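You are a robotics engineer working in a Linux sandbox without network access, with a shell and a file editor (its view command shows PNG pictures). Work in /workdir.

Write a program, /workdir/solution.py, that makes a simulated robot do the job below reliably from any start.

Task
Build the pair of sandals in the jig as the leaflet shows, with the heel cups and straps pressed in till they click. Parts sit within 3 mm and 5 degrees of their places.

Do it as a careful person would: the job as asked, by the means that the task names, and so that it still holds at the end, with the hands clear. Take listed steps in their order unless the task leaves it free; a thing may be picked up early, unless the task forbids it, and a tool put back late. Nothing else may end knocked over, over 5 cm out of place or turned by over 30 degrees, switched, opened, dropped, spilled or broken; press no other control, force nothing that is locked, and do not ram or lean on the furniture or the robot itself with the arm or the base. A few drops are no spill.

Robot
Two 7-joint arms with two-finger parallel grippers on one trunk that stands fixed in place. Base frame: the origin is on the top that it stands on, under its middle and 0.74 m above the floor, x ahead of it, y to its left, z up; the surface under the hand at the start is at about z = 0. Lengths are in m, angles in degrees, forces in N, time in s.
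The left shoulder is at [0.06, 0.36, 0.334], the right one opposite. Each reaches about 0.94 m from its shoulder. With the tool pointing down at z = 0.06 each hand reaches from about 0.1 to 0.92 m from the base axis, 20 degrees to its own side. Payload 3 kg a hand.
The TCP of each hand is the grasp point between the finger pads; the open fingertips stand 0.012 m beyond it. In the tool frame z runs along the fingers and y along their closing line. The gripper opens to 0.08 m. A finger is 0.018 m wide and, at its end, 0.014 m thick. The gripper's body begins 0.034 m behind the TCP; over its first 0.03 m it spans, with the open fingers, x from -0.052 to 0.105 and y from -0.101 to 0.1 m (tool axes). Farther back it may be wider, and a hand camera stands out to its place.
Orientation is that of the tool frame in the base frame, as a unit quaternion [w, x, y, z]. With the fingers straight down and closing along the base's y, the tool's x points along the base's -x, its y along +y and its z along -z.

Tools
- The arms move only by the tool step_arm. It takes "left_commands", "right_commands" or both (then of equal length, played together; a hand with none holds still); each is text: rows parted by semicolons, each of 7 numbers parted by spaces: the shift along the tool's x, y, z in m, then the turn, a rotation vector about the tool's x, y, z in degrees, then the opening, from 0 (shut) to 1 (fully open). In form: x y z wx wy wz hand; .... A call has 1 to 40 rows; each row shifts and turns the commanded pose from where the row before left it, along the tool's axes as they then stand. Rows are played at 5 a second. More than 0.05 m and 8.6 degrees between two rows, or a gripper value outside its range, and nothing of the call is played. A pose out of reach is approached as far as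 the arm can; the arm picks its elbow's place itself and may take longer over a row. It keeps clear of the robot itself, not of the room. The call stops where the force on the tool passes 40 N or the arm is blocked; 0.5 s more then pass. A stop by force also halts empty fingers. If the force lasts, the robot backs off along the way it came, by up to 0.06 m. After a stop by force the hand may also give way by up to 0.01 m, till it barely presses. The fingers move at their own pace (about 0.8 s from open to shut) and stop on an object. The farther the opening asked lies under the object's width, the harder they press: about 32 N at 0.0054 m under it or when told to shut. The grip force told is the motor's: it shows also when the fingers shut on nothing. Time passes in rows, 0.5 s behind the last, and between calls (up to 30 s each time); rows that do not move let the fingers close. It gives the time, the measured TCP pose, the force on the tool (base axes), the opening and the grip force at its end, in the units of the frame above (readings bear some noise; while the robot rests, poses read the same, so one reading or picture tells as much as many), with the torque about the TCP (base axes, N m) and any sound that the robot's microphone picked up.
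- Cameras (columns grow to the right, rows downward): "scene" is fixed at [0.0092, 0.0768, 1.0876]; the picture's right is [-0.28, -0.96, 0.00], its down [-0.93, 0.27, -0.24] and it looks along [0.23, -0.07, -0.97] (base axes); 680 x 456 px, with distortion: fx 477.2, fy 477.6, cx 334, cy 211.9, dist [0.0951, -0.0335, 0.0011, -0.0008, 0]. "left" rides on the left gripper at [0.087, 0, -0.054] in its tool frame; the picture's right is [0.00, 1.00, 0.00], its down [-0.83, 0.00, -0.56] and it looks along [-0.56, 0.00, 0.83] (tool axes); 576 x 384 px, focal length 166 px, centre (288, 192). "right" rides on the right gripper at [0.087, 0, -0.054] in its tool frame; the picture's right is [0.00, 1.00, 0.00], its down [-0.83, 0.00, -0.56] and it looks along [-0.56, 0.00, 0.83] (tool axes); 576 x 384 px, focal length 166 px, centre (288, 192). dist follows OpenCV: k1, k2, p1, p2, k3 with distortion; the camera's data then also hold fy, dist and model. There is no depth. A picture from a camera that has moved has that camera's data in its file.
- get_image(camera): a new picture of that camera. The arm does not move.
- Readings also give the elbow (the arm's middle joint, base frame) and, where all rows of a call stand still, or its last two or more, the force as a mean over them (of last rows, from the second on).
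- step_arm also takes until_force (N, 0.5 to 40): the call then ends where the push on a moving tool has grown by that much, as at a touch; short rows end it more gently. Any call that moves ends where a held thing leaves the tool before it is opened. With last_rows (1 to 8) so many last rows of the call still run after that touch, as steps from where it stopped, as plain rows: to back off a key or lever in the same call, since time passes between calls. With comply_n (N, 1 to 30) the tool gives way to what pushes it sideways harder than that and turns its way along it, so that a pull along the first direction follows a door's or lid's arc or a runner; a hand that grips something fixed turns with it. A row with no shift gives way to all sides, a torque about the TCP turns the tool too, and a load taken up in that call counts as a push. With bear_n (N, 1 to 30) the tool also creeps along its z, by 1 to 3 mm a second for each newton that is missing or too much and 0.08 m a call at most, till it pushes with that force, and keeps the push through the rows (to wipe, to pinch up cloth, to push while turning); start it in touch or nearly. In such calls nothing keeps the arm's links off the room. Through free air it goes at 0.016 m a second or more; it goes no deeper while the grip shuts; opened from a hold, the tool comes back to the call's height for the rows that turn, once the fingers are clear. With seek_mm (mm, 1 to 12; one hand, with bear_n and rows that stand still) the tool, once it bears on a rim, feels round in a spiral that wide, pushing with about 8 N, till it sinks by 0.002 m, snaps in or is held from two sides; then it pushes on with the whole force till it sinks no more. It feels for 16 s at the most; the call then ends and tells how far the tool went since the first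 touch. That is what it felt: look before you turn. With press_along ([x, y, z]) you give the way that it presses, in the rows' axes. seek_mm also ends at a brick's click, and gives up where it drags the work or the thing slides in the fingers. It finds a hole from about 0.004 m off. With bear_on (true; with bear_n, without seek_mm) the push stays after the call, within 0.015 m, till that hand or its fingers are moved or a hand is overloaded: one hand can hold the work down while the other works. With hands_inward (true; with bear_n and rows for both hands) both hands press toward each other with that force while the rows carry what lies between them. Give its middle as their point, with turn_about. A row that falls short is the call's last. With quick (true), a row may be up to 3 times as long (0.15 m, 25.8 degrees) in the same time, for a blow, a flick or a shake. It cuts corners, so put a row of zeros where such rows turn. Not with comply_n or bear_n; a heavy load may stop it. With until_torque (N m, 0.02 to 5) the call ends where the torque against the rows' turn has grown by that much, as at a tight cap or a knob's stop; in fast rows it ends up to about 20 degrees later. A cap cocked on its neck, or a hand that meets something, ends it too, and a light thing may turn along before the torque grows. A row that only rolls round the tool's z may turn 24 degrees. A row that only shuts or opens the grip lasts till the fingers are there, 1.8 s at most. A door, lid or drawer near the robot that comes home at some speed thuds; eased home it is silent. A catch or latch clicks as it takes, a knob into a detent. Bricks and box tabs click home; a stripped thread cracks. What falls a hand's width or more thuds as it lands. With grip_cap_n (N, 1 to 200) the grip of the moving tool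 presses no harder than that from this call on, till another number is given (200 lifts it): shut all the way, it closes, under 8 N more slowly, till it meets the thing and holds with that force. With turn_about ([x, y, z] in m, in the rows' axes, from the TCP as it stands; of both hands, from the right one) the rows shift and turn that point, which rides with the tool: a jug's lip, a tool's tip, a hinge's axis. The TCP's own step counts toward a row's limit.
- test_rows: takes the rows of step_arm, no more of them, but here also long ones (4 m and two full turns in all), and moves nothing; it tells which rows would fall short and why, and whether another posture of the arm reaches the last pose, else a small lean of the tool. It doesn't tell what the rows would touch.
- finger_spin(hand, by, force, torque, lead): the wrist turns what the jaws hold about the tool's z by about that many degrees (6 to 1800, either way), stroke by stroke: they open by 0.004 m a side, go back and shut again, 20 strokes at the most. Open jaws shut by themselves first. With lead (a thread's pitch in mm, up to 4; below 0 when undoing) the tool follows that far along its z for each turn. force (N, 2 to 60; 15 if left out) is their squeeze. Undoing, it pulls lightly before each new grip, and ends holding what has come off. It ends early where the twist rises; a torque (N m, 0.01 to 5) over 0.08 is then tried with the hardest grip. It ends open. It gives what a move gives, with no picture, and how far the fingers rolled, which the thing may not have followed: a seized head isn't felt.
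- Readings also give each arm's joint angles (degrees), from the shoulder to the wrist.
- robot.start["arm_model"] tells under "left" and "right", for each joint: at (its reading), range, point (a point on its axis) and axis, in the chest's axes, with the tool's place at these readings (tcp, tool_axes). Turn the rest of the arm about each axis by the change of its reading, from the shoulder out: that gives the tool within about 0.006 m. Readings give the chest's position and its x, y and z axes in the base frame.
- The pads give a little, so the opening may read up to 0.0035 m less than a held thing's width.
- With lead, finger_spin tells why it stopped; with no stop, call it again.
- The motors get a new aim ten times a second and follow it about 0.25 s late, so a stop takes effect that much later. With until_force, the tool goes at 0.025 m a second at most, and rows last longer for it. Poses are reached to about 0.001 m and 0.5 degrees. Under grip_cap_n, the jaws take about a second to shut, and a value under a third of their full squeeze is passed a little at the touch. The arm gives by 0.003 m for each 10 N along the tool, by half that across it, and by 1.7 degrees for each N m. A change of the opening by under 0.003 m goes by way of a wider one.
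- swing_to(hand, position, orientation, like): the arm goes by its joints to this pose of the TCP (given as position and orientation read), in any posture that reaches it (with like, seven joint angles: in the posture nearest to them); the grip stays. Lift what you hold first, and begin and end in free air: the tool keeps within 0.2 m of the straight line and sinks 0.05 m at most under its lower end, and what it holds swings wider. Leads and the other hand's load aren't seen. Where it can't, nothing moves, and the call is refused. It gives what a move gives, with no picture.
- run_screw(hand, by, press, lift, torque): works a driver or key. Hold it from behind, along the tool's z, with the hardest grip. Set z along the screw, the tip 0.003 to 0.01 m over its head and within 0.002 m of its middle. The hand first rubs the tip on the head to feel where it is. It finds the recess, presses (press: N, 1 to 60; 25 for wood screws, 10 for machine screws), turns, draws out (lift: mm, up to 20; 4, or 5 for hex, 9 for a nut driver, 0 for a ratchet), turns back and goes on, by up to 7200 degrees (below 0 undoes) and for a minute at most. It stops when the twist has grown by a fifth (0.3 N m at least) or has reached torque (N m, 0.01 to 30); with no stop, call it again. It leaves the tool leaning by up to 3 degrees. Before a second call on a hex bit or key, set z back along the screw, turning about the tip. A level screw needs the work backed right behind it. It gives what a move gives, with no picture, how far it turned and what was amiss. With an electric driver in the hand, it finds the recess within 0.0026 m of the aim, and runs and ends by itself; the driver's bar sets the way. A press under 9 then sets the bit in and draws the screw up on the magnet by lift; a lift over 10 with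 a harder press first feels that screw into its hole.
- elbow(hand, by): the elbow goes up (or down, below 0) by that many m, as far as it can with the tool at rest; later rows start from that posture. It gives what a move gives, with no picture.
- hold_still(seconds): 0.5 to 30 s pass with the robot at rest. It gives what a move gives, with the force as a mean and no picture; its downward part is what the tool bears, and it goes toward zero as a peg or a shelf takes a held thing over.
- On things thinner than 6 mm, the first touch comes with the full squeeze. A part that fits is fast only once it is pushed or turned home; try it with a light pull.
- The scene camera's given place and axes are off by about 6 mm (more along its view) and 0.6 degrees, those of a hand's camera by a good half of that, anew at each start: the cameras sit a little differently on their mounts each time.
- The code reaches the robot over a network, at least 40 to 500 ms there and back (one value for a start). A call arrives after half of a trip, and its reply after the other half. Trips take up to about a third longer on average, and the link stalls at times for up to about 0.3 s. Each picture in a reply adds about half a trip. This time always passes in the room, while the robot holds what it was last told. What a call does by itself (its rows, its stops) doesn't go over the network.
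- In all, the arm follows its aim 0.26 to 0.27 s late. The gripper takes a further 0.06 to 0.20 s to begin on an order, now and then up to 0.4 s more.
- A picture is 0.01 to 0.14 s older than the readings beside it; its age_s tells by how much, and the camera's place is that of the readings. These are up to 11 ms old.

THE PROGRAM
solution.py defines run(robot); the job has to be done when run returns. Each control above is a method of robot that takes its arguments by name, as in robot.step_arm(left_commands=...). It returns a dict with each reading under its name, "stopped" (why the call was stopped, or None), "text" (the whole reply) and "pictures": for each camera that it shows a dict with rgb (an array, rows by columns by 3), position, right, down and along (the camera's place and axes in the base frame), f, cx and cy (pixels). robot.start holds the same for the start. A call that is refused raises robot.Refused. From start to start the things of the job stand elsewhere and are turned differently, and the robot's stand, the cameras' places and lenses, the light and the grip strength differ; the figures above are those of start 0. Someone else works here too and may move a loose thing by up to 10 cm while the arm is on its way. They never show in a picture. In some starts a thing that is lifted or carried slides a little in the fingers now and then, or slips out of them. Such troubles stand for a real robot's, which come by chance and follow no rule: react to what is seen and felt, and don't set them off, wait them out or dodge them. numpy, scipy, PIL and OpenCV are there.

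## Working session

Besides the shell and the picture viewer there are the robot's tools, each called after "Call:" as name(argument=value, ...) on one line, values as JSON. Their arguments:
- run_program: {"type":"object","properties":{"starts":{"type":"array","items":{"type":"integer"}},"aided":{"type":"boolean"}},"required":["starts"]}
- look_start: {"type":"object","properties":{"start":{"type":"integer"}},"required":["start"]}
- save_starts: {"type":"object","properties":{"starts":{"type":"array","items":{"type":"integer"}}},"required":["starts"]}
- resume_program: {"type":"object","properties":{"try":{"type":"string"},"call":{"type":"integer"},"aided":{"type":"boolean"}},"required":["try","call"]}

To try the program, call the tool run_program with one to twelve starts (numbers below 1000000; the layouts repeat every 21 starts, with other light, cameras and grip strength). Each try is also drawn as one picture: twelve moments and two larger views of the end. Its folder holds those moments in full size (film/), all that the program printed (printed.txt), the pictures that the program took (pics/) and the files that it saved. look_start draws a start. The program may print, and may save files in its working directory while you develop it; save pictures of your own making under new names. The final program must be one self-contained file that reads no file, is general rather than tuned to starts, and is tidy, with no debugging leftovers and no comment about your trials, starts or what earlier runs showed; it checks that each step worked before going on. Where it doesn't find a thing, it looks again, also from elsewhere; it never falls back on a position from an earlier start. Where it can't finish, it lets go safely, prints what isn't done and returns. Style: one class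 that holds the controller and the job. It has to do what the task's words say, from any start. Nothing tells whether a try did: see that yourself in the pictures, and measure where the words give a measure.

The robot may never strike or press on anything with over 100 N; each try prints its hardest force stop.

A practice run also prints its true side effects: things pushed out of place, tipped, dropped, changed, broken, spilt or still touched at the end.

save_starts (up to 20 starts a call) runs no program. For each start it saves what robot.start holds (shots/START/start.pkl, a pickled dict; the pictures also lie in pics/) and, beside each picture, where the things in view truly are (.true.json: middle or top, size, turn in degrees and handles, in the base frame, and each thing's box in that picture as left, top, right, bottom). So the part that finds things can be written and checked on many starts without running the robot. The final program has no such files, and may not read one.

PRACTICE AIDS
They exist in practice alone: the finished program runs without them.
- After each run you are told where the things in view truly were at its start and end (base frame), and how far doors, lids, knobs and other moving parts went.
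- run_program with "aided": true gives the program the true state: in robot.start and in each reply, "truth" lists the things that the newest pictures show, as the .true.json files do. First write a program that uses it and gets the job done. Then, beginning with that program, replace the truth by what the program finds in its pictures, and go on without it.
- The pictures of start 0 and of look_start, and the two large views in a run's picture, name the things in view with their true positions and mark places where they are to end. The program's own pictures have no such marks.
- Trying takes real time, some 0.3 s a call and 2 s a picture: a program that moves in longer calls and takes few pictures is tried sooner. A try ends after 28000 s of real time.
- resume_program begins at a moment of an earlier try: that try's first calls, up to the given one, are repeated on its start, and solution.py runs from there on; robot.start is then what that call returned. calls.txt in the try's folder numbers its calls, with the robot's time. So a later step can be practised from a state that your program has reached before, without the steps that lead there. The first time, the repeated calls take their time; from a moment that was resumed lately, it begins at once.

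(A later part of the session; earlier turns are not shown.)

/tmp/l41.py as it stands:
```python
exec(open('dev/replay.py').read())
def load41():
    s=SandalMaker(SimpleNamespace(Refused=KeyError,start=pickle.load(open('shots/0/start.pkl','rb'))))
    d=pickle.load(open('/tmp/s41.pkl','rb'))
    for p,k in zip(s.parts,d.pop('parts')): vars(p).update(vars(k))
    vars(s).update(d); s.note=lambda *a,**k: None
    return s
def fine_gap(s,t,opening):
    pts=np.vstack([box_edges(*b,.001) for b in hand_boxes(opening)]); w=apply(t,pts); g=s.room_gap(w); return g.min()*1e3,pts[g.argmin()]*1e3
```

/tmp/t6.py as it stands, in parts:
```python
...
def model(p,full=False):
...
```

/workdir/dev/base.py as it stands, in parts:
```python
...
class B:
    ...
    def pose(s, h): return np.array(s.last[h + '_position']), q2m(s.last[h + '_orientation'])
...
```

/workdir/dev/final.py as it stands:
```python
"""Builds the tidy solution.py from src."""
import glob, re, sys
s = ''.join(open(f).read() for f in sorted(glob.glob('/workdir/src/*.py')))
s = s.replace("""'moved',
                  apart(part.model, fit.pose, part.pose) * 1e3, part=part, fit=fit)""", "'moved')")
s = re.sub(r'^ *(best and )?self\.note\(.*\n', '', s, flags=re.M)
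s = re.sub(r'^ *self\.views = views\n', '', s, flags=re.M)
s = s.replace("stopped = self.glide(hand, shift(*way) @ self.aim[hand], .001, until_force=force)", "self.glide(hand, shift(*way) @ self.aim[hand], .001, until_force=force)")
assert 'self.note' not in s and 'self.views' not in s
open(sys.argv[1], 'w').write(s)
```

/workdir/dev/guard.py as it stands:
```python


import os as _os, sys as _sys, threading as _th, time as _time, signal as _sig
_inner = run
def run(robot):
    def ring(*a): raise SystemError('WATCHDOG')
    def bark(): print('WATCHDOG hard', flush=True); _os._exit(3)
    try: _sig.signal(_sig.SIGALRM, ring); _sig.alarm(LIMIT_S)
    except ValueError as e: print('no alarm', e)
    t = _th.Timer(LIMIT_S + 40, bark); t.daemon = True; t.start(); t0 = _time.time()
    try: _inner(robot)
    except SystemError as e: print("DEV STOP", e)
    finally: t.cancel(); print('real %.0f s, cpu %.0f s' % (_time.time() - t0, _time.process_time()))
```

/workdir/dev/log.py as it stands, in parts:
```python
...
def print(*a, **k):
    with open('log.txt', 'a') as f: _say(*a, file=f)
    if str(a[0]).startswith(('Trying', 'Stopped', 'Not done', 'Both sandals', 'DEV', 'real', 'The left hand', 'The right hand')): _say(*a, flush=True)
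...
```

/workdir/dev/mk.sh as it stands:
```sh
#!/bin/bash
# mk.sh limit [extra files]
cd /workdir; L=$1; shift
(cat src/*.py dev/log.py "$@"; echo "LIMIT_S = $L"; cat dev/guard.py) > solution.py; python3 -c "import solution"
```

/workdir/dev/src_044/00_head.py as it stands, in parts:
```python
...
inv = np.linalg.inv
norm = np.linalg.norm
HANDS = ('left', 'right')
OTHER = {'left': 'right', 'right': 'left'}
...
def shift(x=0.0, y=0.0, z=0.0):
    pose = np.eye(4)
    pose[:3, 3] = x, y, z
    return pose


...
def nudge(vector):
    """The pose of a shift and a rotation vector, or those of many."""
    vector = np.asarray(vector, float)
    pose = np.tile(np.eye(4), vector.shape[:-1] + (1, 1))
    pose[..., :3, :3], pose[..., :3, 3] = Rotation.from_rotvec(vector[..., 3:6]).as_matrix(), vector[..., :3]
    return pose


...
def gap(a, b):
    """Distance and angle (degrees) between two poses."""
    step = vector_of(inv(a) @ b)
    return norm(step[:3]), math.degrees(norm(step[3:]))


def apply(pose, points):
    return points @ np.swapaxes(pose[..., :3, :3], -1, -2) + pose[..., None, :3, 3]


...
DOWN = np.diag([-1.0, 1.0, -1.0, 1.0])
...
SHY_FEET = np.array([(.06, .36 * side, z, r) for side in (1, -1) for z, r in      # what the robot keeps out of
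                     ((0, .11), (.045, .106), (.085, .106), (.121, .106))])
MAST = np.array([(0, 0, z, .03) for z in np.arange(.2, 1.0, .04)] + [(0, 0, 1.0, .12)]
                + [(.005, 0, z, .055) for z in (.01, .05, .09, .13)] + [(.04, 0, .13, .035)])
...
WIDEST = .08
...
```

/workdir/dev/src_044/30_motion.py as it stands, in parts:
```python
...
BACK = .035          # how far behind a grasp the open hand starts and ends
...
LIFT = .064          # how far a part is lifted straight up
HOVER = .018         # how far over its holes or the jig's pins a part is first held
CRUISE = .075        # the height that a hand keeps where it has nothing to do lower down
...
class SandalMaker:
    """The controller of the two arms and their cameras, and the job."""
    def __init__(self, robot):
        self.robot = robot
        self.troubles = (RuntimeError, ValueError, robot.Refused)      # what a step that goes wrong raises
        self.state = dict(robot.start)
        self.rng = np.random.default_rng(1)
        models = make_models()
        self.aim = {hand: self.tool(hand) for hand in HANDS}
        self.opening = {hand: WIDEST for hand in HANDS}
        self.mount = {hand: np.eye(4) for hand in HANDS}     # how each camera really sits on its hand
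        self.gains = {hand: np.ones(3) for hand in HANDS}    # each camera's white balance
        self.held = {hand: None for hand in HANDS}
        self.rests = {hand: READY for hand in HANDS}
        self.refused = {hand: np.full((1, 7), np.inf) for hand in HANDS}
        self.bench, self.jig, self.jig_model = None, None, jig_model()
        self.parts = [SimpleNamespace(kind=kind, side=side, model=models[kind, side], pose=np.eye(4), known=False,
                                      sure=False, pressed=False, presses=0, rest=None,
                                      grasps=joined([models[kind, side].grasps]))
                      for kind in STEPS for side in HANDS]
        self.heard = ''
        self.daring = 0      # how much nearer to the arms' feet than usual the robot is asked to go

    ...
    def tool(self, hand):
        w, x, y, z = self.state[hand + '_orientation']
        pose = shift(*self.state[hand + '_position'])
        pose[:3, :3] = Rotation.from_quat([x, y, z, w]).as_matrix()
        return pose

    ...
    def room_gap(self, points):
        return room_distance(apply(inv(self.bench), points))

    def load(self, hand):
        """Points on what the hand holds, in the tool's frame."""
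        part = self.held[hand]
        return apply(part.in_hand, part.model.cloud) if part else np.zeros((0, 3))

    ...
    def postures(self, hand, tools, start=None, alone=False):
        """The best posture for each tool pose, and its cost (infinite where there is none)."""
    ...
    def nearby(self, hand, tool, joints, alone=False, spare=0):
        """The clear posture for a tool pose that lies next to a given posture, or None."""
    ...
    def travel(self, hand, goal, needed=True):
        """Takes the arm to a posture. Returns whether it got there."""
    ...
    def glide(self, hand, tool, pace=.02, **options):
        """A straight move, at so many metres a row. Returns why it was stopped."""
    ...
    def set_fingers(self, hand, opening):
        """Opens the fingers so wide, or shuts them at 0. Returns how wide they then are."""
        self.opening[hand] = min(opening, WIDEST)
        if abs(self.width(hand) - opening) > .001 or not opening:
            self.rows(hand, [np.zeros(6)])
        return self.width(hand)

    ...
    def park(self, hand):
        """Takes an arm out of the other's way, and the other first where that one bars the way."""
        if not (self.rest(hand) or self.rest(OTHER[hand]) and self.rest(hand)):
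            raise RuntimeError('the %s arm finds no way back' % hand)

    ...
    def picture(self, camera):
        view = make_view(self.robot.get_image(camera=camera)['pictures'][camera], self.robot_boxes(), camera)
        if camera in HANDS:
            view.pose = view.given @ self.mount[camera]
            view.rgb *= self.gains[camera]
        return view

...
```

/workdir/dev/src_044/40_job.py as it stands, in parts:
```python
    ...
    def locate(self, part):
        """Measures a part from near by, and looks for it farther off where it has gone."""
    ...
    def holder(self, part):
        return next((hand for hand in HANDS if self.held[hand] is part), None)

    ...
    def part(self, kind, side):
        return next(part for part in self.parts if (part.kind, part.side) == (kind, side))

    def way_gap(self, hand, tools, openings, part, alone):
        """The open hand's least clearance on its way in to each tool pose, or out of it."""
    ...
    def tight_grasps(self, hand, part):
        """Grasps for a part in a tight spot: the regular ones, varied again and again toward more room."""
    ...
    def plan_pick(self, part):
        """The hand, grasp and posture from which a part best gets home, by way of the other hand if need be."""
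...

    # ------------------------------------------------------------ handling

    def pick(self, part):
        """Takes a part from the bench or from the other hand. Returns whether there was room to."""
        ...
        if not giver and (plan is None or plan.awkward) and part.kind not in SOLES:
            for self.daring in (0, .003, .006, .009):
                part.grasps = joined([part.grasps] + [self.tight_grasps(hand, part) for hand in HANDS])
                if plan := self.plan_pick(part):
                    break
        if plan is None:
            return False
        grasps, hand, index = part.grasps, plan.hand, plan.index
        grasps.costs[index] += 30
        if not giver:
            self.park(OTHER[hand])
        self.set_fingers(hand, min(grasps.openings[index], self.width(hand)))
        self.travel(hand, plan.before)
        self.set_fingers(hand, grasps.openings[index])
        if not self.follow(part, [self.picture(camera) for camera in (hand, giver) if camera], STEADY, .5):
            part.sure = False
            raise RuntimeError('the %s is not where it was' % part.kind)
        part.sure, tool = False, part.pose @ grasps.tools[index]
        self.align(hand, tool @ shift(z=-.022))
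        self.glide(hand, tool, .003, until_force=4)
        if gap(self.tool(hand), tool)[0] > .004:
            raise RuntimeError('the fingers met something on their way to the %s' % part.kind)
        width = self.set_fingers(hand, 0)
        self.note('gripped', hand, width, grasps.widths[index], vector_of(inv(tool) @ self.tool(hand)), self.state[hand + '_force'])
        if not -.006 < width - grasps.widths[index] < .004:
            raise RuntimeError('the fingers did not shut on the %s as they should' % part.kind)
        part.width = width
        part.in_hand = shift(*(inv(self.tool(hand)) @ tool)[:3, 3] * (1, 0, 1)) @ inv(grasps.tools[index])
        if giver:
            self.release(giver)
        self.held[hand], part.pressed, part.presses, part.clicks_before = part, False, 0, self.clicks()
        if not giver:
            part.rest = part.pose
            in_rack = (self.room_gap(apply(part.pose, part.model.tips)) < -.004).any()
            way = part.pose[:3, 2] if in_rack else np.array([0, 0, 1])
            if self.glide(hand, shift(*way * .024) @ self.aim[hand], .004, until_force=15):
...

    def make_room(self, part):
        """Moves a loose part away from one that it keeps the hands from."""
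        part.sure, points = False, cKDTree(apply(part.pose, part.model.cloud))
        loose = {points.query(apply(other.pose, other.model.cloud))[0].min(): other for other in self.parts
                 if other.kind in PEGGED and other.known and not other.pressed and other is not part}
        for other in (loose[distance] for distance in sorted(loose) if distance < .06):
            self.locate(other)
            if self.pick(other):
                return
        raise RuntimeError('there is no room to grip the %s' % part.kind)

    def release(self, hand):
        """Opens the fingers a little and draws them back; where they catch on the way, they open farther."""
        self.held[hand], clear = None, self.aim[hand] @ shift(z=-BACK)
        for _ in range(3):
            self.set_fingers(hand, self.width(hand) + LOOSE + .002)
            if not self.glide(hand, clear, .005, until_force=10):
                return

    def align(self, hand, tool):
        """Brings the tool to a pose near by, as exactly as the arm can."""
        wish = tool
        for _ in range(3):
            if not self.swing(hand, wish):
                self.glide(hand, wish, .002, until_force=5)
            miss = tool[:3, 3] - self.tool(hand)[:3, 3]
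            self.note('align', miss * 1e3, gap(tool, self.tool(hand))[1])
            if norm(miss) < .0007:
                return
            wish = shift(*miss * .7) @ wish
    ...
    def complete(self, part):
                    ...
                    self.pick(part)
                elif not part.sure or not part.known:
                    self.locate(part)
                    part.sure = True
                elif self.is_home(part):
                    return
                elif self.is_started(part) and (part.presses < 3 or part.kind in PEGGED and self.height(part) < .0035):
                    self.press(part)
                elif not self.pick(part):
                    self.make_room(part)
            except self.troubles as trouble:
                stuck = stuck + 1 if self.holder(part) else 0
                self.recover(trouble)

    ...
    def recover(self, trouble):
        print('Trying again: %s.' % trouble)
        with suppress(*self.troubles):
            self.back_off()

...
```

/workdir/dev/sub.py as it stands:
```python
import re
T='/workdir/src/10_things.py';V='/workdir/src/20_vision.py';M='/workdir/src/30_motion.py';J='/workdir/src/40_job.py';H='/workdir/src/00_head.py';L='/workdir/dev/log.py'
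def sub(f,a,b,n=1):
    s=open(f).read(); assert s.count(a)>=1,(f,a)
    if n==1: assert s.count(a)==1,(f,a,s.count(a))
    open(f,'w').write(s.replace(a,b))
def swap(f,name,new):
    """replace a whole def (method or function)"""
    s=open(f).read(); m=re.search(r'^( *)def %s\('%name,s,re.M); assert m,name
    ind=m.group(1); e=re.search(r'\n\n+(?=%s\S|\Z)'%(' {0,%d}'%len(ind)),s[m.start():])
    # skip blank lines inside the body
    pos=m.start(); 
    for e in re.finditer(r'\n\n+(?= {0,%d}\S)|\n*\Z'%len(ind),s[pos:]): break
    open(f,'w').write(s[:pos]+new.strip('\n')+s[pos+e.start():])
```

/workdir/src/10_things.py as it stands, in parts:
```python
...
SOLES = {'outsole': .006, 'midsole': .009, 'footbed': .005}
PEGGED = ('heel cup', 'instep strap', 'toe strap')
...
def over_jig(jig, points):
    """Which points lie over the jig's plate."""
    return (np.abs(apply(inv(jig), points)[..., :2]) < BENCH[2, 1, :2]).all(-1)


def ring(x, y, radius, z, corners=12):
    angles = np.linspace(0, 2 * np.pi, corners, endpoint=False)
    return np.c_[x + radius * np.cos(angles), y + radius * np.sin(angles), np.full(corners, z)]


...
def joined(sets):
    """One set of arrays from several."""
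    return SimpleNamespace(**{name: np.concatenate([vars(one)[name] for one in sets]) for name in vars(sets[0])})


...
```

```bash
cd /workdir; export OMP_NUM_THREADS=1 OPENBLAS_NUM_THREADS=1; cat > /tmp/e.py <<'EOF'
exec(open('dev/sub.py').read())
sub(M,"HOVER = .018 ","SHOVE = .035         # how far a part is slid out of a tight spot\nHOVER = .018 ")
sub(M,"sure=False, pressed=False, presses=0, rest=None,","sure=False, pressed=False, presses=0, misses=0, rest=None,")
sub(J,"""        grasps.costs[index] += 30
""","""        grasps.costs[index] += 30
        part.misses += 1
""")
sub(J,"        part.width = width\n","        part.width, part.misses = width, 0\n")
sub(J,"elif not self.pick(part):\n                    self.make_room(part)","elif part.misses > 2 or not self.pick(part):\n                    self.make_room(part)")
sub(J,'''    # ------------------------------------------------------------ handling
''','''    def ways_out(self, part):
        """The level directions in which a loose part can slide away from the arms' feet, and the room they gain."""
        cloud, ways = apply(part.pose, part.model.cloud), ring(0, 0, 1, 0, 72)
        others = [apply(other.pose, other.model.cloud) for other in self.parts if other is not part]
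        slid = cloud + np.multiply.outer((0, SHOVE / 2, SHOVE), ways)[:, :, None]
        room = np.minimum(self.room_gap(slid), cKDTree(np.vstack(others)).query(slid)[0] - .004).min(-1)
        before, after = cKDTree(np.vstack([SHY_FEET, MAST])[:, :3]).query(slid[::2].mean(2))[0]
        free = (room.min(0) > np.maximum(room[0] - .001, -.004)) & (after > np.minimum(before, .2))
        free &= np.abs(apply(inv(self.bench), slid[-1])[..., 1]).max(1) < .53      # well on the table
        return ways[free], (np.minimum(after, .2) - np.minimum(before, .2))[free]

    def plan_shove(self, part):
        """The hand, posture and stroke with which one finger best slides a part out of a tight spot."""
        count, cloud, (ways, gains) = 4000, apply(part.pose, part.model.fine), self.ways_out(part)
        if not len(ways):
            return None
        index, touched = self.rng.choice(len(ways), count), self.rng.choice(cloud, count)
        ways, turns = ways[index], self.rng.uniform(0, (0, 0, 0, 0, 0, 2 * np.pi), (count, 6))
        tools = nudge(np.c_[touched, self.rng.normal(0, .3, (count, 3))]) @ DOWN @ nudge(turns)
        tools = tools @ shift(0, WIDEST / 2 + .008, -.008)
        starts, ends = (nudge(np.c_[ways * length, 0 * ways]) @ tools for length in (-.02, SHOVE - .01))
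        costs = (6000 * np.abs(np.cross(touched - cloud.mean(0), ways)[:, 2]) + 3000 * touched[:, 2]
                 - 6000 * gains[index])
        plans, openings = [], np.full(count, WIDEST)
        for hand in HANDS:
            gaps = self.way_gap(hand, starts, openings, None, True)
            for passed in (tools, ends):
                left = gaps > .002
                gaps[left] = np.minimum(gaps[left], self.way_gap(hand, passed[left], openings[left], part, True))
            clear = np.flatnonzero(gaps > .002)
            joints, awkward = self.postures(hand, starts[clear], self.joints(hand), True)
            awkward += costs[clear] + 8000 * np.maximum(.005 - gaps[clear], 0)
            plans += [(cost, hand, i, posture) for cost, i, posture in zip(awkward, clear, joints) if cost < np.inf]
        for _, hand, i, posture in sorted(plans, key=lambda plan: plan[0])[:80]:
            before = self.nearby(hand, starts[i] @ shift(z=-BACK), posture, True)
            if before is not None and self.nearby(hand, ends[i], posture, True) is not None:
                self.note('shove plan', len(plans), hand, _, ways[i], touched[i], starts[i, :3, 2], starts[i, :3, 1])
                return SimpleNamespace(hand=hand, before=before, start=starts[i], end=ends[i], way=ways[i])
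        return None

    # ------------------------------------------------------------ handling
''')
swap(J,'make_room','''
    def make_room(self, part):
        """Moves a loose part away from one that it keeps the hands from, or else slides that one aside."""
        part.sure, part.misses, points = False, 0, cKDTree(apply(part.pose, part.model.cloud))
        loose = {points.query(apply(other.pose, other.model.cloud))[0].min(): other for other in self.parts
                 if other.kind in PEGGED and other.known and not other.pressed and other is not part}
        for other in (loose[distance] for distance in sorted(loose) if distance < .06 and loose[distance].misses < 3):
            self.locate(other)
            if self.pick(other):
                return
        if part.kind not in SOLES and not over_jig(self.jig, part.pose[None, :3, 3])[0]:
            for self.daring in (0, .004, .008):
                if plan := self.plan_shove(part):
                    return self.shove(part, plan)
        raise RuntimeError('there is no room to grip the %s' % part.kind)

    def shove(self, part, plan):
        """Sets a finger down beside a part and slides it gently along the bench."""
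        hand = plan.hand
        self.park(OTHER[hand])
        self.set_fingers(hand, WIDEST)
        self.travel(hand, plan.before)
        if self.glide(hand, plan.start, .003, until_force=4):
            raise RuntimeError('the finger met something beside the %s' % part.kind)
        self.glide(hand, plan.end, .003, until_force=5)
        part.pose = shift(*plan.way * max(SHOVE - gap(self.tool(hand), plan.end)[0], 0)) @ part.pose
        self.glide(hand, shift(*-.003 * plan.way) @ self.aim[hand], .003, until_force=5)
        self.release(hand)
''')
EOF
python3 /tmp/e.py; cat > /tmp/r.py <<'EOF'
exec(open('/tmp/l41.py').read())
s=load41(); p=s.part('heel cup','right'); s.note=lambda *a,**k: print(*a)
np.set_printoptions(precision=3)
print(s.ways_out(p))
for s.daring in (0,0,0,.004,.004,.008):
    t0=time.time(); pl=s.plan_shove(p); print(s.daring,time.time()-t0, pl and (np.round(pl.before),[fine_gap(s,t,.08)[0] for t in (pl.start,pl.end)]))
# graspable after the shove?
s.daring=0; p0=p.pose
for dy in (-.02,-.035,-.07):
    p.pose=shift(y=dy)@p0; p.grasps=joined([p.model.grasps]); pl=s.plan_pick(p)
    g=s.tight_grasps('right',p); T=p.pose@g.tools; print(dy,pl and pl.awkward,len(T), len(T) and s.way_gap('right',T,g.openings,p,True).max())
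EOF
timeout 500 python3 /tmp/r.py
```

```text
(array([[-0.342, -0.94 ,  0.   ],
       [-0.259, -0.966,  0.   ],
       [-0.174, -0.985,  0.   ],
       [-0.087, -0.996,  0.   ],
       [-0.   , -1.   ,  0.   ]]), array([0.001, 0.004, 0.007, 0.01 , 0.012]))
shove plan 6 left 173.85961177851522 [-0.174 -0.985  0.   ] [ 0.206 -0.369  0.044] [-0.091 -0.381 -0.92 ] [ 0.373 -0.87   0.323]
0 0.37214112281799316 (array([ 37.,  61.,  47.,  89., -50.,  31., -59.]), [np.float64(5.925210192799568), np.float64(10.40932722389698)])
shove plan 5 left 162.06463297720475 [-0.259 -0.966  0.   ] [ 0.204 -0.366  0.041] [-0.099 -0.644 -0.758] [ 0.475 -0.7    0.533]
0 0.2993614673614502 (array([ 46.,  50.,  32., 106.,  -2.,  -6., -91.]), [np.float64(2.853049198165536), np.float64(11.022349819540977)])
shove plan 8 left 163.26518499646625 [-0.259 -0.966  0.   ] [ 0.205 -0.366  0.043] [-0.247 -0.496 -0.832] [ 0.383 -0.839  0.386]
0 0.29738473892211914 (array([ 36.,  58.,  43.,  96., -24.,  17., -83.]), [np.float64(4.117430653423071), np.float64(12.391278520226479)])
shove plan 9 left 158.21072303439735 [-0.259 -0.966  0.   ] [ 0.204 -0.366  0.041] [-0.496  0.187 -0.848] [0.304 0.952 0.033]
0.004 0.30813121795654297 (array([52., 63., 27., 63., -0., 79., 53.]), [np.float64(3.331637242808938), np.float64(6.015002727508545)])
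shove plan 7 left 149.46607870853117 [-0. -1.  0.] [ 0.204 -0.368  0.043] [-0.319 -0.272 -0.908] [ 0.627 -0.779  0.013]
0.004 0.3093552589416504 (array([ 35.,  68.,  51.,  80., -32.,  43., -59.]), [np.float64(6.658182013779879), np.float64(6.680425256490707)])
shove plan 11 left 159.09086032120734 [-0. -1.  0.] [ 0.206 -0.366  0.042] [-0.51  -0.21  -0.834] [ 0.156 -0.976  0.151]
0.008 0.3195197582244873 (array([  45.,   66.,   40.,   69.,   -4.,   53., -107.]), [np.float64(6.571408361196518), np.float64(6.582347676157951)])
-0.02 None 6 0.00407496839761734
-0.035 None 14 0.004620671672717402
pick plan right 195 1127.7203618839378 onward inf width 0.004913181812746765 tool z [ 0.52   0.259 -0.814]
-0.07 True 30 0.006173606961965561
```

```bash
cd /workdir; python3 - <<'EOF'
exec(open('dev/sub.py').read())
sub(J,"(ways, gains) = 4000, apply","(ways, gains) = 16000, apply")
EOF
python3 -c "
import json;print(json.load(open('runs/044_start41/pics/000_scene.json'))['position'])"
cat > dev/t_shove.py <<'EOF'
import json as _js
def _build(s):
    ref = _js.load(open('/workdir/runs/044_start41/pics/000_scene.json'))['position']
    loose = sorted([p for p in s.parts if p.kind in PEGGED and p.known], key=lambda p: np.hypot(p.pose[0, 3] - .06, abs(p.pose[1, 3]) - .36))
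    if norm(np.array(s.robot.start['pictures']['scene']['position']) - ref) < 3e-4:
        cup = min([p for p in loose if p.kind == 'heel cup'], key=lambda p: p.pose[1, 3]); loose.remove(cup); loose = loose[:2]
        for k in range(4):
            try:
                s.locate(cup); ok = s.pick(cup); print('DEV pick', ok, s.daring)
                if ok:
                    s.park(s.holder(cup)); h = s.holder(cup); print('DEV parked with it'); return
            except s.troubles as t:
                s.recover(t)
    for p in loose[:4]:
        try:
            s.locate(p); a = p.pose; plan = None
            for s.daring in (0, .004, .008):
                if plan := s.plan_shove(p): break
            if not plan: print('DEV no shove', p.kind, a[:3, 3], len(s.ways_out(p)[0])); continue
            s.shove(p, plan); s.daring = 0; s.picture(plan.hand); s.locate(p)
            m = shift(*p.model.middle)
            print('DEV shoved', p.kind, plan.hand, np.round((a @ m)[:2, 3], 3), 'way', np.round(plan.way[:2], 2), 'moved', np.round(((p.pose @ m)[:3, 3] - (a @ m)[:3, 3]) * 1e3), 'turned %.0f' % gap(a, p.pose)[1])
        except s.troubles as t:
            s.recover(t)
SandalMaker.build = _build
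SandalMaker.check_pair = SandalMaker.clear_hands = lambda s: None
EOF
rm -f log.txt; dev/mk.sh 1200 dev/t_shove.py
```

```text
[0.0991, 0.6493, 0.7945]
```

Call:
run_program(starts=[41,20,36,40], aided=true)

```text
start 41: the program ran to its end; ended at 144 s after 71 calls; force stops 0; side effects: sd cup right is still touched; picture: runs/045_start41/film.png
truly, at the start (base frame, m): left sandal outsole middle [0.412, 0.315, 0.02], turned 0.0 degrees; left sandal midsole middle [0.412, 0.12, 0.022], turned 0.0 degrees; left sandal footbed middle [0.412, 0.218, 0.02], turned 0.0 degrees; heel cushion middle [0.252, 0.095, 0.021], turned -90.0 degrees; right sandal outsole middle [0.412, -0.435, 0.02], turned 0.0 degrees; right sandal midsole middle [0.412, -0.24, 0.022], turned 0.0 degrees; right sandal footbed middle [0.412, -0.338, 0.02], turned 0.0 degrees; heel cushion middle [0.252, -0.215, 0.021], turned -90.0 degrees; heel cup middle [0.171, 0.269, 0.025], turned 147.0 degrees; instep strap middle [0.178, 0.13, 0.011], turned -2.0 degrees; toe strap middle [0.172, 0.367, 0.023], turned -161.0 degrees; instep strap middle [0.161, -0.126, 0.01], turned -56.0 degrees; sandal leaflet middle [0.642, -0.063, 0.133], turned -90.0 degrees; sandal jig middle [0.367, -0.06, 0.03], turned -90.0 degrees; sandal board middle [0.367, -0.06, 0.015], turned -90.0 degrees
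truly, at the end (base frame, m): left sandal outsole middle [0.412, 0.315, 0.02], turned 0.0 degrees; left sandal midsole middle [0.412, 0.12, 0.022], turned 0.0 degrees; left sandal footbed middle [0.412, 0.218, 0.02], turned 0.0 degrees; heel cushion middle [0.252, 0.095, 0.021], turned -90.0 degrees; right sandal outsole middle [0.412, -0.435, 0.02], turned 0.0 degrees; right sandal midsole middle [0.412, -0.24, 0.022], turned 0.0 degrees; right sandal footbed middle [0.412, -0.338, 0.02], turned 0.0 degrees; instep strap middle [0.178, 0.13, 0.011], turned -3.0 degrees; toe strap middle [0.172, 0.367, 0.023], turned -161.0 degrees; heel cup middle [0.467, -0.491, 0.475], turned 164.0 degrees; toe strap middle [0.418, -0.511, 0.023], turned 113.0 degrees; sandal board middle [0.367, -0.06, 0.015], turned -90.0 degrees; sandal jig middle [0.367, -0.06, 0.03], turned -90.0 degrees; sandal leaflet middle [0.642, -0.063, 0.133], turned -90.0 degrees
DEV pick True 0.006
DEV parked with it
Both sandals are built.
real 156 s, cpu 36 s

start 20: the program ran to its end; ended at 249 s after 137 calls; force stops 0; side effects: sd toe left is still touched; picture: runs/045_start20/film.png
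truly, at the start (base frame, m): left sandal outsole middle [0.412, 0.315, 0.02], turned 0.0 degrees; left sandal midsole middle [0.412, 0.12, 0.022], turned 0.0 degrees; left sandal footbed middle [0.412, 0.218, 0.02], turned 0.0 degrees; heel cushion middle [0.252, 0.095, 0.021], turned -90.0 degrees; right sandal outsole middle [0.412, -0.435, 0.02], turned 0.0 degrees; right sandal midsole middle [0.412, -0.24, 0.022], turned 0.0 degrees; right sandal footbed middle [0.412, -0.338, 0.02], turned 0.0 degrees; heel cushion middle [0.252, -0.215, 0.021], turned -90.0 degrees; heel cup middle [0.171, 0.269, 0.025], turned 147.0 degrees; instep strap middle [0.178, 0.13, 0.011], turned -2.0 degrees; toe strap middle [0.172, 0.367, 0.023], turned -161.0 degrees; heel cup middle [0.195, -0.39, 0.02], turned 180.0 degrees; instep strap middle [0.161, -0.126, 0.01], turned -56.0 degrees; toe strap middle [0.418, -0.511, 0.023], turned 113.0 degrees; sandal leaflet middle [0.642, -0.063, 0.133], turned -90.0 degrees; sandal jig middle [0.367, -0.06, 0.03], turned -90.0 degrees
truly, at the end (base frame, m): left sandal outsole middle [0.412, 0.315, 0.02], turned 0.0 degrees; left sandal midsole middle [0.412, 0.12, 0.022], turned 0.0 degrees; left sandal footbed middle [0.412, 0.218, 0.02], turned 0.0 degrees; heel cushion middle [0.252, 0.095, 0.021], turned -90.0 degrees; right sandal outsole middle [0.412, -0.435, 0.02], turned 0.0 degrees; right sandal midsole middle [0.412, -0.24, 0.022], turned 0.0 degrees; right sandal footbed middle [0.412, -0.338, 0.02], turned 0.0 degrees; heel cushion middle [0.252, -0.215, 0.021], turned -90.0 degrees; heel cup middle [0.19, 0.244, 0.02], turned -170.0 degrees; instep strap middle [0.178, 0.13, 0.011], turned -4.0 degrees;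 toe strap middle [0.163, 0.405, 0.023], turned -165.0 degrees; heel cup middle [0.191, -0.413, 0.02], turned 166.0 degrees; instep strap middle [0.176, -0.162, 0.01], turned 112.0 degrees; toe strap middle [0.418, -0.511, 0.023], turned 113.0 degrees; sandal board middle [0.367, -0.06, 0.015], turned -90.0 degrees; sandal jig middle [0.367, -0.06, 0.03], turned -90.0 degrees
DEV shoved toe strap right [0.171 0.367] way [0.09 1.  ] moved [-11.  37.  -2.] turned 14
DEV shoved heel cup left [ 0.195 -0.399] way [-0. -1.] moved [ -6. -22.  -1.] turned 29
DEV shoved heel cup right [0.171 0.27 ] way [ 0.71 -0.71] moved [ 20. -35. -15.] turned 98
DEV shoved instep strap left [ 0.156 -0.118] way [ 0.57 -0.82] moved [ 17. -35.   0.] turned 10
Both sandals are built.
real 272 s, cpu 35 s

start 36: the program ran to its end; ended at 248 s after 131 calls; force stops 0; side effects: none; picture: runs/045_start36/film.png
truly, at the start (base frame, m): left sandal outsole middle [0.412, 0.365, 0.02], turned 0.0 degrees; left sandal midsole middle [0.412, 0.17, 0.022], turned 0.0 degrees; left sandal footbed middle [0.412, 0.268, 0.02], turned 0.0 degrees; heel cushion middle [0.252, 0.145, 0.021], turned -90.0 degrees; right sandal outsole middle [0.412, -0.386, 0.02], turned 0.0 degrees; right sandal midsole middle [0.412, -0.191, 0.022], turned 0.0 degrees; right sandal footbed middle [0.412, -0.288, 0.02], turned 0.0 degrees; heel cushion middle [0.252, -0.165, 0.021], turned -90.0 degrees; toe strap middle [0.164, 0.262, 0.023], turned -42.0 degrees; heel cup middle [0.181, -0.295, 0.02], turned -109.0 degrees; instep strap middle [0.176, -0.112, 0.01], turned -63.0 degrees; toe strap middle [0.181, -0.178, 0.023], turned -30.0 degrees; sandal leaflet middle [0.637,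 -0.01, 0.133], turned -90.0 degrees; sandal jig middle [0.367, -0.01, 0.03], turned -90.0 degrees; sandal board middle [0.367, -0.01, 0.015], turned -90.0 degrees; white sock tub middle [0.267, 0.682, 0.023], turned -90.0 degrees
truly, at the end (base frame, m): left sandal outsole middle [0.412, 0.365, 0.02], turned 0.0 degrees; left sandal midsole middle [0.412, 0.17, 0.022], turned 0.0 degrees; left sandal footbed middle [0.412, 0.268, 0.02], turned 0.0 degrees; heel cushion middle [0.252, 0.145, 0.021], turned -90.0 degrees; right sandal outsole middle [0.412, -0.386, 0.02], turned 0.0 degrees; right sandal midsole middle [0.412, -0.191, 0.022], turned 0.0 degrees; right sandal footbed middle [0.412, -0.288, 0.02], turned 0.0 degrees; heel cushion middle [0.252, -0.165, 0.021], turned -90.0 degrees; heel cup middle [0.176, 0.425, 0.025], turned 124.0 degrees; instep strap middle [0.23, 0.458, 0.01], turned -60.0 degrees; toe strap middle [0.181, 0.225, 0.01], turned 43.0 degrees; heel cup middle [0.183, -0.29, 0.02], turned 71.0 degrees; instep strap middle [0.176, -0.112, 0.01], turned -63.0 degrees; toe strap middle [0.181, -0.178, 0.023], turned -30.0 degrees; white sock tub middle [0.267, 0.682, 0.023], turned -90.0 degrees; wooden linen tray middle [0.077, 0.682, 0.023], turned -90.0 degrees
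DEV shoved heel cup right [0.181 0.404] way [0.42 0.91] moved [-5. 22. -0.] turned 3
DEV shoved heel cup left [ 0.19  -0.298] way [0.09 1.  ] moved [2. 5. 0.] turned 15
DEV shoved toe strap right [0.164 0.262] way [-0.26 -0.97] moved [ 24. -43. -21.] turned 89
DEV shoved instep strap left [0.193 0.486] way [ 0.87 -0.5 ] moved [ 29. -22.  -0.] turned 3
Both sandals are built.
real 236 s, cpu 35 s

start 40: the program ran to its end; ended at 248 s after 127 calls; force stops 0; side effects: none; picture: runs/045_start40/film.png
truly, at the start (base frame, m): left sandal outsole middle [0.362, 0.365, 0.02], turned 0.0 degrees; left sandal midsole middle [0.362, 0.17, 0.022], turned 0.0 degrees; left sandal footbed middle [0.362, 0.268, 0.02], turned 0.0 degrees; heel cushion middle [0.202, 0.145, 0.021], turned -90.0 degrees; right sandal outsole middle [0.362, -0.386, 0.02], turned 0.0 degrees; right sandal midsole middle [0.362, -0.191, 0.022], turned 0.0 degrees; right sandal footbed middle [0.362, -0.288, 0.02], turned 0.0 degrees; heel cushion middle [0.202, -0.165, 0.021], turned -90.0 degrees; heel cup middle [0.201, 0.22, 0.036], turned 0.0 degrees; instep strap middle [0.153, 0.122, 0.015], turned 38.0 degrees; toe strap middle [0.121, 0.228, 0.01], turned 150.0 degrees; heel cup middle [0.222, -0.464, 0.025], turned 90.0 degrees; instep strap middle [0.121, -0.116, 0.01], turned 99.0 degrees; toe strap middle [0.11, -0.196, 0.023], turned -112.0 degrees; sandal leaflet middle [0.586, -0.149, 0.133], turned -90.0 degrees; sandal jig middle [0.317, -0.01, 0.03], turned -90.0 degrees
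truly, at the end (base frame, m): left sandal outsole middle [0.362, 0.365, 0.02], turned 0.0 degrees; left sandal midsole middle [0.362, 0.17, 0.022], turned 0.0 degrees; left sandal footbed middle [0.362, 0.268, 0.02], turned 0.0 degrees; heel cushion middle [0.202, 0.145, 0.021], turned -90.0 degrees; right sandal outsole middle [0.362, -0.386, 0.02], turned 0.0 degrees; right sandal midsole middle [0.362, -0.191, 0.022], turned 0.0 degrees; right sandal footbed middle [0.362, -0.288, 0.02], turned 0.0 degrees; heel cushion middle [0.202, -0.165, 0.021], turned -90.0 degrees; heel cup middle [0.201, 0.22, 0.036], turned 0.0 degrees; instep strap middle [0.153, 0.122, 0.015], turned 38.0 degrees; toe strap middle [0.133, 0.194, 0.01], turned 180.0 degrees; heel cup middle [0.241, -0.5, 0.02], turned 58.0 degrees; instep strap middle [0.123, -0.11, 0.01], turned 99.0 degrees; toe strap middle [0.12, -0.173, 0.01], turned -109.0 degrees; sandal board middle [0.317, -0.01, 0.015], turned -90.0 degrees; sandal jig middle [0.317, -0.01, 0.03], turned -90.0 degrees
DEV shoved toe strap right [0.129 0.224] way [ 0.34 -0.94] moved [ 14. -30.   1.] turned 31
DEV shoved toe strap left [ 0.11  -0.195] way [-0.71  0.71] moved [ 12.  31. -22.] turned 89
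DEV shoved heel cup right [ 0.222 -0.464] way [ 0.71 -0.71] moved [ 27. -40. -15.] turned 101
DEV no shove heel cup [0.2011 0.2203 0.0277] 0
Both sandals are built.
real 232 s, cpu 38 s
```

View /workdir/runs/045_start20/film.png

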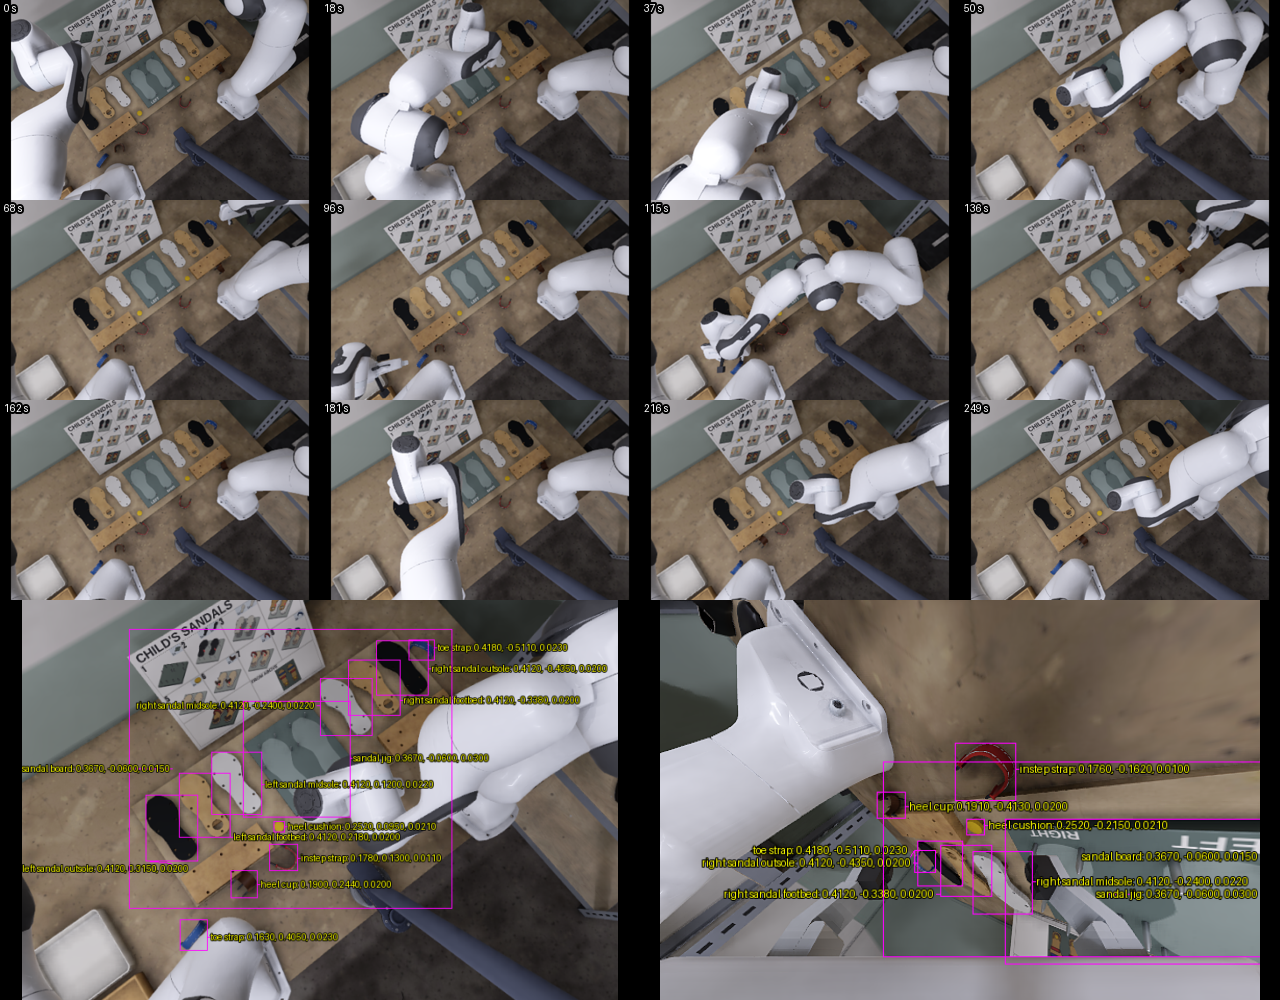

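```bash
cd /workdir; grep -h "shove plan\|stopped\|refused\|pick plan\|gripped" runs/045_start*/log.txt | cut -c1-200
```

```text
   96 c58  shove plan 5 right 140.6 [0.0872 0.9962 0.    ] [0.1767 0.3408 0.0328] [-0.5512  0.2589 -0.7932] [ 0.5358  0.8385 -0.0987]
  136 c79  shove plan 24 left 139.3 [-0. -1.  0.] [ 0.2046 -0.3669  0.0393] [-0.7008  0.0757 -0.7093] [-0.1898  0.9387  0.2877]
  177 c100  shove plan 115 right -33.81 [ 0.7071 -0.7071  0.    ] [0.1808 0.2578 0.041 ] [-0.13    0.359  -0.9242] [-0.7014 -0.6921 -0.1702]
  216 c121  shove plan 1514 left 37.51 [ 0.5736 -0.8192  0.    ] [ 0.1462 -0.1035  0.0107] [-0.1413 -0.1484 -0.9788] [-0.6501 -0.7317  0.2048]
   96 c54  shove plan 17 right 165.6 [0.4226 0.9063 0.    ] [0.1927 0.3882 0.0496] [-0.3807 -0.1368 -0.9145] [ 0.3946 -0.9185 -0.0269]
  138 c76  shove plan 76 left 40.7 [0.0872 0.9962 0.    ] [ 0.1828 -0.2782  0.0373] [-0.0009 -0.2822 -0.9594] [ 0.7273 -0.6586  0.193 ]
  180 c97  shove plan 90 right 32.53 [-0.2588 -0.9659  0.    ] [0.1796 0.2884 0.0198] [-0.2297  0.0168 -0.9731] [-0.0308 -0.9995 -0.01  ]
  218 c117  shove plan 95 left 40.99 [ 0.866 -0.5    0.   ] [0.1755 0.4972 0.0087] [ 0.028   0.0145 -0.9995] [0.9258 0.3767 0.0314]
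  112 c62  shove plan 10 right -36.57 [ 0.342  -0.9397  0.    ] [0.1286 0.2018 0.0152] [-0.0283  0.187  -0.9819] [-0.9364 -0.3487 -0.0395]
  166 c88  shove plan 280 left 29.4 [-0.7071  0.7071  0.    ] [ 0.1341 -0.2155  0.018 ] [-0.2052  0.1666 -0.9644] [-0.1044  0.9761  0.1908]
  208 c108  shove plan 533 right 125.6 [ 0.7071 -0.7071  0.    ] [ 0.2319 -0.4765  0.0229] [-0.3971 -0.1857 -0.8988] [ 0.1681 -0.9775  0.1277]
  102 c55  pick plan right 476 444.5 onward 112.8 width 0.006964 tool z [ 0.0278  0.8025 -0.596 ]
  132 c63  gripped right 0.0036 0.006964 [-0.0003  0.0001 -0.0017 -0.0044 -0.0004 -0.0005] [-0.7, -0.5, 0.6]
```

```bash
cd /workdir; export OMP_NUM_THREADS=1 OPENBLAS_NUM_THREADS=1; cat > /tmp/e.py <<'EOF'
exec(open('dev/sub.py').read())
swap(J,'ways_out','''
    def ways_out(self, part):
        """The level directions in which a loose part can slide away from the arms' feet, and the room they gain."""
        cloud, ways = apply(part.pose, part.model.cloud), ring(0, 0, 1, 0, 72)
        others = [apply(other.pose, other.model.cloud) for other in self.parts if other is not part]
        slid = cloud + np.multiply.outer((0, SHOVE / 2, SHOVE), ways)[:, :, None]
        room = np.minimum(self.room_gap(slid), cKDTree(np.vstack(others)).query(slid)[0] - .004).min(-1)
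        from_feet = np.minimum(cKDTree(np.vstack([SHY_FEET, MAST])[:, :3]).query(slid)[0].min(-1), .18)
        gains = from_feet - from_feet[0]
        free = (room.min(0) > np.maximum(room[0] - .001, -.004)) & (gains.min(0) > -.001)
        free &= (ways[:, 0] > -.1) & (np.abs(apply(inv(self.bench), slid[-1])[..., 1]).max(1) < .53)      # on the table
        return ways[free], gains[-1, free]
''')
EOF
python3 /tmp/e.py; cat > /tmp/r.py <<'EOF'
exec(open('/tmp/l41.py').read())
s=load41(); p=s.part('heel cup','right'); s.note=lambda *a,**k: print(*a)
np.set_printoptions(precision=3)
print(s.ways_out(p))
s.shove=lambda part,plan: print('SHOVE',plan.hand)
for k in range(2): t0=time.time(); s.make_room(p); print(time.time()-t0)
c=s.part('cushion','right'); c.pose=shift(.17,-.2,0); s.make_room(c)
EOF
timeout 300 python3 /tmp/r.py; python3 dev/final.py /workdir/solution.py; python3 dev/unused.py solution.py; awk 'length>120' solution.py; python3 -c "import solution"; grep -c "note(" solution.py; cp solution.py dev/final_046.py; rm -rf dev/src_046; cp -r src dev/src_046
```

```text
(array([[-0.087, -0.996,  0.   ],
       [-0.   , -1.   ,  0.   ]]), array([0.006, 0.009]))
shove plan 30 left 162.27188911832891 [-0. -1.  0.] [ 0.204 -0.372  0.04 ] [-0.053 -0.392 -0.918] [ 0.387 -0.856  0.343]
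SHOVE left
1.586238145828247
shove plan 24 left 175.3014792902767 [-0.087 -0.996  0.   ] [ 0.204 -0.368  0.043] [-0.416 -0.35  -0.839] [ 0.266 -0.929  0.255]
SHOVE left
1.4608592987060547
shove plan 10 left 109.9746788881776 [0.423 0.906 0.   ] [ 0.169 -0.207  0.008] [-0.035  0.066 -0.997] [-0.18   0.981  0.072]
SHOVE left
no doc link
no doc project
no doc sample
unused def __init__
no doc __init__
no doc tool
unused arg next_grips self
no doc free
0
```

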